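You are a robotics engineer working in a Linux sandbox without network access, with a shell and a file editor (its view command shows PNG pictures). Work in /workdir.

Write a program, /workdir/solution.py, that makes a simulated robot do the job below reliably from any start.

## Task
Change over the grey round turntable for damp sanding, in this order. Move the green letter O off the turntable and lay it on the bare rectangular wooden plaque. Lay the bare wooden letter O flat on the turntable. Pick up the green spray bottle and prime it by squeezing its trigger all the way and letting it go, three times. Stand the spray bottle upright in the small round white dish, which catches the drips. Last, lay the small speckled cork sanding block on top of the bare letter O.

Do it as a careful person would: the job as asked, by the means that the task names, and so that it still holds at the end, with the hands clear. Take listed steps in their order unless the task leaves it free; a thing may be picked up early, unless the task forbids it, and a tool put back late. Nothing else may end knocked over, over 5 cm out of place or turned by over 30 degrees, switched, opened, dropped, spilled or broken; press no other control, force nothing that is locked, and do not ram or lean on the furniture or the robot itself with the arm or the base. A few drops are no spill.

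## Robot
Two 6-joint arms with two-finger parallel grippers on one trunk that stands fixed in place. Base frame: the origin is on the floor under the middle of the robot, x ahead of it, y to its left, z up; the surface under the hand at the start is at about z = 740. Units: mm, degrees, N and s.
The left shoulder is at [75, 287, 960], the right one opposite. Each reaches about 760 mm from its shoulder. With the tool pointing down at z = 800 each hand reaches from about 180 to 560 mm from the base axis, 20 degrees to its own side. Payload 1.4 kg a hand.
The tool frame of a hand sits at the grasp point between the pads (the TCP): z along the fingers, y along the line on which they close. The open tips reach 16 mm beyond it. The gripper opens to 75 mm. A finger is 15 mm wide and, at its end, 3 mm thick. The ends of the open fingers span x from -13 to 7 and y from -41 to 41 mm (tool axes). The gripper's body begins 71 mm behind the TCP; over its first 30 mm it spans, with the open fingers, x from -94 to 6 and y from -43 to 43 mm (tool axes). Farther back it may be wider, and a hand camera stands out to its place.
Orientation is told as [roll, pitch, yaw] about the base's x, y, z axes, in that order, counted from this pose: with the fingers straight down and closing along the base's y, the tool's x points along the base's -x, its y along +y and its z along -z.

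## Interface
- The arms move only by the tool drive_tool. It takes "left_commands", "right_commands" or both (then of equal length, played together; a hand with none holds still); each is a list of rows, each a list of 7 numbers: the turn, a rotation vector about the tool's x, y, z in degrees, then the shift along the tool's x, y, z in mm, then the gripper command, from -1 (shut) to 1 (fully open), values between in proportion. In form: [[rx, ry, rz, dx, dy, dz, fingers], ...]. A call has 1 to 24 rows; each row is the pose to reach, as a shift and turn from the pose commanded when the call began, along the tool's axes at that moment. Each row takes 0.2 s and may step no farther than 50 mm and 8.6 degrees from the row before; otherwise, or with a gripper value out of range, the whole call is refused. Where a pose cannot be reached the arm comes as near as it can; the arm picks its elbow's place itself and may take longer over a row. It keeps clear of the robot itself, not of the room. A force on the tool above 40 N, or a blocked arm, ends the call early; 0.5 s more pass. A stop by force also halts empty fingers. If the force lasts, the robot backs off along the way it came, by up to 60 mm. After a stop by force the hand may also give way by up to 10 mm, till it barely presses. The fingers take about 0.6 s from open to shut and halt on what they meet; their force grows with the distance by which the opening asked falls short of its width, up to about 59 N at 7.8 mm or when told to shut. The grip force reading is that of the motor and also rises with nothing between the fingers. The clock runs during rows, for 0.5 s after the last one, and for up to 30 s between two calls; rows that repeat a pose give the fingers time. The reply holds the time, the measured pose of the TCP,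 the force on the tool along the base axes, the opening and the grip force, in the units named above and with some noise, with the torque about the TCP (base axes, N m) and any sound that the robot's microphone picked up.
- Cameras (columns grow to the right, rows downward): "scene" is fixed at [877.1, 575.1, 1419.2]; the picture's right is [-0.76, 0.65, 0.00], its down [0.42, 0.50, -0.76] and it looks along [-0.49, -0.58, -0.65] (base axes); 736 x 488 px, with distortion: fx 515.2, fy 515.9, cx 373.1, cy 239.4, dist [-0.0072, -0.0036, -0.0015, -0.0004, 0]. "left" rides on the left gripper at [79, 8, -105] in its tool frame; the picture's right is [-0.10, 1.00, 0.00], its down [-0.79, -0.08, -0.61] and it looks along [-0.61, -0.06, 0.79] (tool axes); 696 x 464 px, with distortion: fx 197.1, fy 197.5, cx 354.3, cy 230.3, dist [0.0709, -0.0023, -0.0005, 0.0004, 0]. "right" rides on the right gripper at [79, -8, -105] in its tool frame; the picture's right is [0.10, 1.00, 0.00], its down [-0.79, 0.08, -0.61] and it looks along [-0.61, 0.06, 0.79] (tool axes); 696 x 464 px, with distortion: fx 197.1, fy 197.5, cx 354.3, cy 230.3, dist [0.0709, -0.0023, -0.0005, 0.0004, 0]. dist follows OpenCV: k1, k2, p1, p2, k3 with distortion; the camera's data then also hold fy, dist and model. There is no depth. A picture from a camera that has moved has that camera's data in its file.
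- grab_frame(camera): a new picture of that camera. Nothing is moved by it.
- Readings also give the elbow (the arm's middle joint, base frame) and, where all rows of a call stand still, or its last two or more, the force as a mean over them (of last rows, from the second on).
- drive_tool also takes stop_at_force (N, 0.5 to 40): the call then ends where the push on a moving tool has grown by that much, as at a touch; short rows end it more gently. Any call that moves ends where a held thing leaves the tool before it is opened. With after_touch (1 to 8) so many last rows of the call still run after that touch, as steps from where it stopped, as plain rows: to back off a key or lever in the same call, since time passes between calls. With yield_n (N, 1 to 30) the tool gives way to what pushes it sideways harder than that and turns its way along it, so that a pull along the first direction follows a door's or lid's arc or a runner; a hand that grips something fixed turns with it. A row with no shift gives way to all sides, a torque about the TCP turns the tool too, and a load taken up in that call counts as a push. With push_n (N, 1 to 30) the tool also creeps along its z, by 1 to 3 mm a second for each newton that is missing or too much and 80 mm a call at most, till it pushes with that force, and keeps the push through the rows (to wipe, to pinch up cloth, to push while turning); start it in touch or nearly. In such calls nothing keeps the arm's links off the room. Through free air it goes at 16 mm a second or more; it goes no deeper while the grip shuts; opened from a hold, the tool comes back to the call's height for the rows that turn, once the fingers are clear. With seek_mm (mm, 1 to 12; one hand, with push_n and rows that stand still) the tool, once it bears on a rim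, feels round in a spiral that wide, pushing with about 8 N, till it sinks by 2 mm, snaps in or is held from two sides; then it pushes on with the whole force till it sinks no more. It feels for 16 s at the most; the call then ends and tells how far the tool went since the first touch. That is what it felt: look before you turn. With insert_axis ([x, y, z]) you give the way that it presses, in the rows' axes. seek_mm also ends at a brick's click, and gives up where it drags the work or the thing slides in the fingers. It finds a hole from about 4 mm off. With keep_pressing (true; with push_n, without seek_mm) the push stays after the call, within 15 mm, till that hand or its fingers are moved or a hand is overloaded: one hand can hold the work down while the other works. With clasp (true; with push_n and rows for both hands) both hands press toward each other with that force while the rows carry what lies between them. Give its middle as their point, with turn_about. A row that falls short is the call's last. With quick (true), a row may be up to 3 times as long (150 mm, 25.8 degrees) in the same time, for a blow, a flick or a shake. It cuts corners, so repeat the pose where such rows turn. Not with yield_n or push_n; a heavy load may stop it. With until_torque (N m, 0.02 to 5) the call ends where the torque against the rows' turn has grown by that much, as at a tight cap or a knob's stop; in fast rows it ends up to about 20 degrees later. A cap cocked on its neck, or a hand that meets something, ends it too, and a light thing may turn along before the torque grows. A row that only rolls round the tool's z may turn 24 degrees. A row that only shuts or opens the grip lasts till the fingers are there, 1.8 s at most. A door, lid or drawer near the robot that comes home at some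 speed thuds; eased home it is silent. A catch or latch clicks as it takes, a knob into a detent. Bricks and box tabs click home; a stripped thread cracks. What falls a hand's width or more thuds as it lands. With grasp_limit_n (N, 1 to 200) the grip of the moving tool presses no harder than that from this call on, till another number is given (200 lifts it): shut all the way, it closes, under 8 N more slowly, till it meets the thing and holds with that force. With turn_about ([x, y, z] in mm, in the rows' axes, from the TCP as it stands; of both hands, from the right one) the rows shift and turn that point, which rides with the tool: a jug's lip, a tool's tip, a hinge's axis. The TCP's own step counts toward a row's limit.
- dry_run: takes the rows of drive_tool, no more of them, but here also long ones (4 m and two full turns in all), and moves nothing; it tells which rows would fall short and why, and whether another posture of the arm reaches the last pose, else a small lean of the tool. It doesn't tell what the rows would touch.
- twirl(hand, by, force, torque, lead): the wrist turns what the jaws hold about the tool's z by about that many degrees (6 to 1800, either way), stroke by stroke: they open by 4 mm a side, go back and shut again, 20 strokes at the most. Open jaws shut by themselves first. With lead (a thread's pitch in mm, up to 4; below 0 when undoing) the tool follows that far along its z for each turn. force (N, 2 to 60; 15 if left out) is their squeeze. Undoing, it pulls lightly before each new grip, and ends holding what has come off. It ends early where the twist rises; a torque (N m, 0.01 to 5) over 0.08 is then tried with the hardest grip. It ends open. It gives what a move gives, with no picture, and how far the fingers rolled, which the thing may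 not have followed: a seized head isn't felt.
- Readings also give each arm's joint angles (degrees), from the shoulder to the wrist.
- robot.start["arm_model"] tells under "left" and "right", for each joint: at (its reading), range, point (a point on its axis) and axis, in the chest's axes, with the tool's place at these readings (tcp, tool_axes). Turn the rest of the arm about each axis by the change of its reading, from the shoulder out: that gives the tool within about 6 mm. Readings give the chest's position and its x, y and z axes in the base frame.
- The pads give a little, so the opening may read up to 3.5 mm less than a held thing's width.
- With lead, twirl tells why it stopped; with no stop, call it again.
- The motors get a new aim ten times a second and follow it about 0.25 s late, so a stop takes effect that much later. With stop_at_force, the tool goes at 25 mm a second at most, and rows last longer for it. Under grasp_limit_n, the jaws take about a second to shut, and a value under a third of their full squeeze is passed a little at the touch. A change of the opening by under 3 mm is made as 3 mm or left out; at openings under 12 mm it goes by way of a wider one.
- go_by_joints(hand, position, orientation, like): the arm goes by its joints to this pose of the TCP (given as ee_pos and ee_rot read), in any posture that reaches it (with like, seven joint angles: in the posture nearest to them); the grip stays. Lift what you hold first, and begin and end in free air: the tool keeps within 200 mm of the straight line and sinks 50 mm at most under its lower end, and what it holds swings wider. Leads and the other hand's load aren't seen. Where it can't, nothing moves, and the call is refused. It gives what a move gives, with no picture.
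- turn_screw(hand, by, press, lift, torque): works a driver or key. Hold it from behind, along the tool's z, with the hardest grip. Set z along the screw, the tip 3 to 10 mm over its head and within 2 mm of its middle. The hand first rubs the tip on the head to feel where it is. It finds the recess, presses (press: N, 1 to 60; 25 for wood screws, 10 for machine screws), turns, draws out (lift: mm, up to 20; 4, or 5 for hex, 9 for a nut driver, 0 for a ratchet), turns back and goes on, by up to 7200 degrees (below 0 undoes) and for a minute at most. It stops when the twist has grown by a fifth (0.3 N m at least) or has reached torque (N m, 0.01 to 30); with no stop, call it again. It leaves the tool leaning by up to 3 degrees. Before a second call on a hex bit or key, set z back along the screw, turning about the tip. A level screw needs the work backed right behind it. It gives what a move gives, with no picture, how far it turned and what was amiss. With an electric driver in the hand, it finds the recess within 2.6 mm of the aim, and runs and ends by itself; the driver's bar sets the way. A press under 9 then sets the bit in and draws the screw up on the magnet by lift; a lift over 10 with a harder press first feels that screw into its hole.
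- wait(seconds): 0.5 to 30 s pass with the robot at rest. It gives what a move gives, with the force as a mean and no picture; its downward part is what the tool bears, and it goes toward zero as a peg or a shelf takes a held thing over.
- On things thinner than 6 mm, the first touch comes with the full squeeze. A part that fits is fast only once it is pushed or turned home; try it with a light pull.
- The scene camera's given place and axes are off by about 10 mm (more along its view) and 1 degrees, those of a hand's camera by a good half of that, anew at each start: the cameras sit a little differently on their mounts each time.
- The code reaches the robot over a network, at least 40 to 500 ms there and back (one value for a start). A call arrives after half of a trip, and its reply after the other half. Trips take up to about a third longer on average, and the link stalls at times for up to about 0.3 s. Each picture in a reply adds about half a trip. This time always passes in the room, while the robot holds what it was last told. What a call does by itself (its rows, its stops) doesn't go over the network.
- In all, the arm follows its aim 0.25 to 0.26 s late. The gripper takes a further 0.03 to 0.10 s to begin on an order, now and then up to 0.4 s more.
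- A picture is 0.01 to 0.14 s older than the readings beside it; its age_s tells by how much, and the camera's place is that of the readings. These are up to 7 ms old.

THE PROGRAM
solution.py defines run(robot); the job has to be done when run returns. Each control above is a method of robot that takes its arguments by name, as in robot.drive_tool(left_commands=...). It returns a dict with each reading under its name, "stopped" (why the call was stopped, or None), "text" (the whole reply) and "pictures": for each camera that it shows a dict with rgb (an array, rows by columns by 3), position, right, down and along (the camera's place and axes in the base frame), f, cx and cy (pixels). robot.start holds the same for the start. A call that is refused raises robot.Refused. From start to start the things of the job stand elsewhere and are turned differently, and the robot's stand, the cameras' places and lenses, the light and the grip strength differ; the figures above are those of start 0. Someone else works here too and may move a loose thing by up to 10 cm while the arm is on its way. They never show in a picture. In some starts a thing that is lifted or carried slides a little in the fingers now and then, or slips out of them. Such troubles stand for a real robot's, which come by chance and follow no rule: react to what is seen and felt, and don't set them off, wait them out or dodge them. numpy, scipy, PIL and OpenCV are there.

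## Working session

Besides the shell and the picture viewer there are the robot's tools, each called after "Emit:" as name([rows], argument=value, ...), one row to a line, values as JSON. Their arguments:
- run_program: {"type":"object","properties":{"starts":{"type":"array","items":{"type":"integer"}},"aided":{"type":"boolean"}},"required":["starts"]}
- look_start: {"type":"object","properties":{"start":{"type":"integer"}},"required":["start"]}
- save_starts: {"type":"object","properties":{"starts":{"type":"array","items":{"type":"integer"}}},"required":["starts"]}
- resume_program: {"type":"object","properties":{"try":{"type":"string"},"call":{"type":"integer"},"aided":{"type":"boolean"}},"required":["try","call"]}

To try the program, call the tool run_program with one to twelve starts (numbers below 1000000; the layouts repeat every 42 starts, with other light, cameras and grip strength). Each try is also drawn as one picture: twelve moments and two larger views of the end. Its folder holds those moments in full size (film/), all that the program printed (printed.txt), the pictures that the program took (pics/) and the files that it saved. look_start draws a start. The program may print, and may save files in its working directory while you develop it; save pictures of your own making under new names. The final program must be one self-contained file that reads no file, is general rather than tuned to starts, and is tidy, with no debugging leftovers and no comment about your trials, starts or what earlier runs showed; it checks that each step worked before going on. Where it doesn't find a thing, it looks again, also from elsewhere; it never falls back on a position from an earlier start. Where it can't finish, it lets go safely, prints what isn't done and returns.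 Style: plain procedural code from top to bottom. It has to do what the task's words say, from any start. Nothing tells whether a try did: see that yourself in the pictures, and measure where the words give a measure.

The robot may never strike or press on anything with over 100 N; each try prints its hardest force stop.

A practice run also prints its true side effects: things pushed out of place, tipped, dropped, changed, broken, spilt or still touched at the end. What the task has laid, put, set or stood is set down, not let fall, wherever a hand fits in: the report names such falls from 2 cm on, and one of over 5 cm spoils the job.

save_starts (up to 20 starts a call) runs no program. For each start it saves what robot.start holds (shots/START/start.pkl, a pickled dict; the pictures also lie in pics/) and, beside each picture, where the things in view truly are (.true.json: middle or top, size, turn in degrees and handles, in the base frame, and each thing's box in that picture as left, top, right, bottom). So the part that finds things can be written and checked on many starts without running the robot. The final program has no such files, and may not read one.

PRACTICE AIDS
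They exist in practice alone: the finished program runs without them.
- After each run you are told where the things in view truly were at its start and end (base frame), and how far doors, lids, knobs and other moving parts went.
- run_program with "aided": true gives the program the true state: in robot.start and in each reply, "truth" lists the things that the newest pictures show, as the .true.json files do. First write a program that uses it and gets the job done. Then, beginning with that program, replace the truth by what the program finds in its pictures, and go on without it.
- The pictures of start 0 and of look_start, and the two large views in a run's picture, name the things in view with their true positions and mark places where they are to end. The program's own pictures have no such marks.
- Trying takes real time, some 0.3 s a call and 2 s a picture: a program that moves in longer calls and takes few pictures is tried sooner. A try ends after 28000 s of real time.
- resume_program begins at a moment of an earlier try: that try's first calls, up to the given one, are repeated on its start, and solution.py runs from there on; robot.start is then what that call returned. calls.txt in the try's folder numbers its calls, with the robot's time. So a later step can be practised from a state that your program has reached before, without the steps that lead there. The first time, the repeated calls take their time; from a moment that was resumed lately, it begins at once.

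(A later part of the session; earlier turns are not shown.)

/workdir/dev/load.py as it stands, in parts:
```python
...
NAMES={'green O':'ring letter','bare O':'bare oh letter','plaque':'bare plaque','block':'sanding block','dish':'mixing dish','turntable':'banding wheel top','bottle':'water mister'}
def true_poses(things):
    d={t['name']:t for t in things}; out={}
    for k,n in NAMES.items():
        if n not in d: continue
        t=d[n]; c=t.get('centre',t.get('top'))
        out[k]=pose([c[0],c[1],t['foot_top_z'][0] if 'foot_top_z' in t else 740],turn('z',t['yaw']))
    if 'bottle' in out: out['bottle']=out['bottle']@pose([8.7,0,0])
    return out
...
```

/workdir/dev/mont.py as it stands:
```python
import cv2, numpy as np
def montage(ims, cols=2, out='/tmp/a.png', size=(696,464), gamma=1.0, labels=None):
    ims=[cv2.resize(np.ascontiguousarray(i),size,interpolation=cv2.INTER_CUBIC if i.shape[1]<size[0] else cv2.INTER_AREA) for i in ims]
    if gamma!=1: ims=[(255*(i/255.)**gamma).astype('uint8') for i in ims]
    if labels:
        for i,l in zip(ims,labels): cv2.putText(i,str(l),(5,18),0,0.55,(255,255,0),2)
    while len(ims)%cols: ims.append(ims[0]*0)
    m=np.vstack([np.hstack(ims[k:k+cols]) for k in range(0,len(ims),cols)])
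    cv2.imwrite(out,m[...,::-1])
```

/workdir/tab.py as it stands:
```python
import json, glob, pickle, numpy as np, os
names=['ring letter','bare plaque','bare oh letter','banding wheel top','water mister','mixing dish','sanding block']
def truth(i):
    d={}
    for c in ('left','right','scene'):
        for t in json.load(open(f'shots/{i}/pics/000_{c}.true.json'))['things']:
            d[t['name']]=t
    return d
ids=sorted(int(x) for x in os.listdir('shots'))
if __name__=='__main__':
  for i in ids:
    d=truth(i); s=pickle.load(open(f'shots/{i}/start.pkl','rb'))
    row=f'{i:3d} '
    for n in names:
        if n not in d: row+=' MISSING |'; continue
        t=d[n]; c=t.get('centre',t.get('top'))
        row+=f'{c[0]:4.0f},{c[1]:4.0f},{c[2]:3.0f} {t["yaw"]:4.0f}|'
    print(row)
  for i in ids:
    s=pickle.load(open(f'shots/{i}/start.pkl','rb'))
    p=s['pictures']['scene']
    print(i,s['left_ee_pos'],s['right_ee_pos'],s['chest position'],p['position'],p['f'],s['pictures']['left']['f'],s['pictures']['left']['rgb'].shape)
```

```bash
cd /workdir && export OMP_NUM_THREADS=1 && cat > /tmp/q.py <<'E'
import sys; sys.path.insert(0,'dev')
from load import *
import collections
seen=collections.defaultdict(list)
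for i in ids[:41]:
    d=truth(i); W=true_poses(d.values()); s=pickle.load(open(f'shots/{i}/start.pkl','rb'))
    P=np.float32([T[:2,3] for T in W.values()]+[[400,0]])
    hull=cv2.convexHull(P)
    for n,t in d.items():
        if n in NAMES.values() or 'trigger' in n: continue
        top=t.get('foot_top_z',[0,t.get('top_z',0)])[1]; c=t.get('centre',t.get('top'))
        seen[n].append((round(-cv2.pointPolygonTest(hull,(c[0],c[1]),True)),top,i,c[:2]))
    if i in (0,1,6,7,12,13,14,15,21,26,36,37): print(i,s['left_ee_pos'],s['right_ee_pos'],np.round(s['pictures']['scene']['position']))
for n,l in seen.items(): print(n,len(l),sorted(l)[:2])
E
python /tmp/q.py; cat runs/007_start0/calls.txt | tail -8 | cut -c1-300; cat runs/006_start0/printed.txt | cut -c1-400 | head -40
```

```text
0 [259.4, 86.2, 993.6] [250.3, -477.1, 990.8] [ 877.  575. 1419.]
1 [284.6, 171.7, 1032.3] [271.5, -448.4, 988.2] [1348. -145. 1851.]
6 [306.9, 129.5, 992.2] [288.2, -164.7, 991.1] [ 998. -220. 1575.]
7 [268.2, 53.6, 992.2] [333.7, -262.9, 1023.9] [ 841. -337. 1627.]
12 [245.9, 311.8, 876.5] [246.3, -311.1, 877.7] [1801. -114. 1839.]
13 [274.4, 342.7, 1033.3] [270.7, 3.8, 992.1] [1475.   97. 1535.]
14 [257.3, 90.0, 1023.7] [264.9, -460.5, 990.1] [1213. -158. 1484.]
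15 [269.7, 47.0, 992.1] [322.5, -223.2, 991.3] [1166.  657. 1721.]
21 [265.0, 290.9, 991.1] [394.4, -301.3, 884.5] [1267.  -39. 1862.]
26 [244.1, 372.6, 1028.7] [397.3, -302.7, 884.6] [-442. 1005. 1616.]
36 [306.6, 300.1, 1030.9] [298.4, -432.6, 1030.5] [ 647.  392. 1607.]
37 [263.0, 75.4, 991.9] [242.0, -485.3, 990.5] [ 649. -810. 1514.]
jar lid 21 [(357, 826.0, 2, [319.0, -624.0]), (359, 826.0, 14, [355.0, -589.0])]
stencilled tee letter 34 [(53, 771.0, 21, [415.0, -51.0]), (81, 771.0, 32, [465.0, -51.0])]
mosaic letter 35 [(178, 771.0, 21, [418.0, -177.0]), (190, 771.0, 12, [468.0, -177.0])]
sage paint jar 17 [(357, 823.0, 2, [319.0, -624.0]), (359, 823.0, 14, [355.0, -589.0])]
tub lid 20 [(355, 794.0, 21, [504.0, -339.0]), (372, 794.0, 12, [554.0, -339.0])]
grey paintbrush 18 [(269, 754.0, 2, [457.0, -532.0]), (272, 754.0, 14, [492.0, -496.0])]
filler tub 18 [(355, 790.0, 21, [504.0, -339.0]), (372, 790.0, 12, [554.0, -339.0])]
crumpled glove 15 [(377, 758.0, 2, [423.0, -648.0]), (400, 758.0, 4, [458.0, -613.0])]
stencilled serif letter 6 [(345, 771.0, 12, [363.0, -343.0]), (354, 771.0, 21, [313.0, -343.0])]
bare aitch letter 8 [(82, 771.0, 1, [590.0, 335.0]), (91, 771.0, 40, [490.0, 635.0])]
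black paintbrush 8 [(531, 916.0, 14, [298.0, -753.0]), (551, 916.0, 4, [298.0, -753.0])]
banding wheel head 18 [(-20, 0, 8, [640.0, 10.0]), (-6, 0, 5, [601.0, -163.0])]
banding wheel 15 [(-6, 783.0, 5, [601.0, -163.0]), (0, 783.0, 7, [601.0, -233.0])]
rinse tub 1 [(642, 867.0, 10, [245.0, -799.0])]
filler crumb 3 [(309, 743.0, 12, [319.0, -298.0]), (357, 743.0, 13, [319.0, -348.0])]
daisy letter 5 [(478, 776.0, 21, [438.0, -476.0]), (484, 776.0, 12, [488.0, -476.0])]
bare ell letter 1 [(202, 771.0, 16, [640.0, 428.0])]
mint paint jar 1 [(475, 810.0, 21, [628.0, -417.0])]
43 33.5 s go_by_joints
44 33.5 s dry_run
45 35.9 s drive_tool
46 36.9 s drive_tool
47 37.0 s grab_frame
48 37.1 s grab_frame
49 37.2 s grab_frame
50 39.5 s drive_tool
50 stopped in row 21 (right hand): the force on the tool changed by as much as was asked; the commanded pose now lies on the row's line, as far along as the tool got [622.0, -399.1, 755.5] [0.2, -50.6, -9.6] [2.6, -0.1, -0.4] [0.05, 0.12, 0.01]
[621.9, -398.7, 755.3] [-1.0, 0.5, -0.4]
[617.7, -398.4, 803.6] [0.2, -49.0, -9.8]
60 stopped in row 18 (right hand): the force on the tool changed by as much as was asked; the commanded pose now lies on the row's line, as far along as the tool got [618.3, -399.1, 766.7] [0.1, -59.7, -10.0] [-1.3, 0.7, 0.4] [-0.02, -0.06, 0.02]
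[618.3, -399.5, 766.7] [-2.3, 0.1, -0.4]
[618.0, -399.8, 819.6] [0.1, -59.1, -10.0]
75 stopped in row 13 (right hand): the force on the tool changed by as much as was asked; the commanded pose now lies on the row's line, as far along as the tool got [618.2, -399.4, 806.4] [-0.2, -74.9, -9.7] [-0.7, 0.7, 0.7] [-0.01, 0.07, -0.04]
[618.3, -399.5, 806.4] [-1.5, 1.4, 1.6]
[620.1, -400.4, 862.6] [-0.2, -74.8, -9.8]
solution.py:98: UserWarning: Gimbal lock detected. Setting third angle to zero since it is not possible to uniquely determine all angles.
  visit(robot, 'right', T, [], 'a')
90 stopped in row 10 (right hand): the force on the tool changed by as much as was asked; the commanded pose now lies on the row's line, as far along as the tool got [622.0, -399.9, 844.7] [-175.1, -88.7, 165.1] [0.6, 0.6, -1.4] [0.08, 0.41, -0.08]
[621.2, -400.1, 844.0] [3.3, -0.7, -2.5]
[620.3, -400.3, 899.4] [-128.1, -90.0, 118.1]
```

```bash
cd /workdir && export OMP_NUM_THREADS=1 && cat > /tmp/q2.py <<'E'
import sys; sys.path.insert(0,'dev')
from load import *
L=[1,12,36,21]
ims=[]
for i in L:
    s=pickle.load(open(f'shots/{i}/start.pkl','rb'))
    ims+=[s['pictures'][c]['rgb'] for c in ('scene','left','right')]
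montage(ims,3,size=(600,400),labels=[f'{i} {c}' for i in L for c in 'slr'])
E
python /tmp/q2.py
```

```text
(no output)
```

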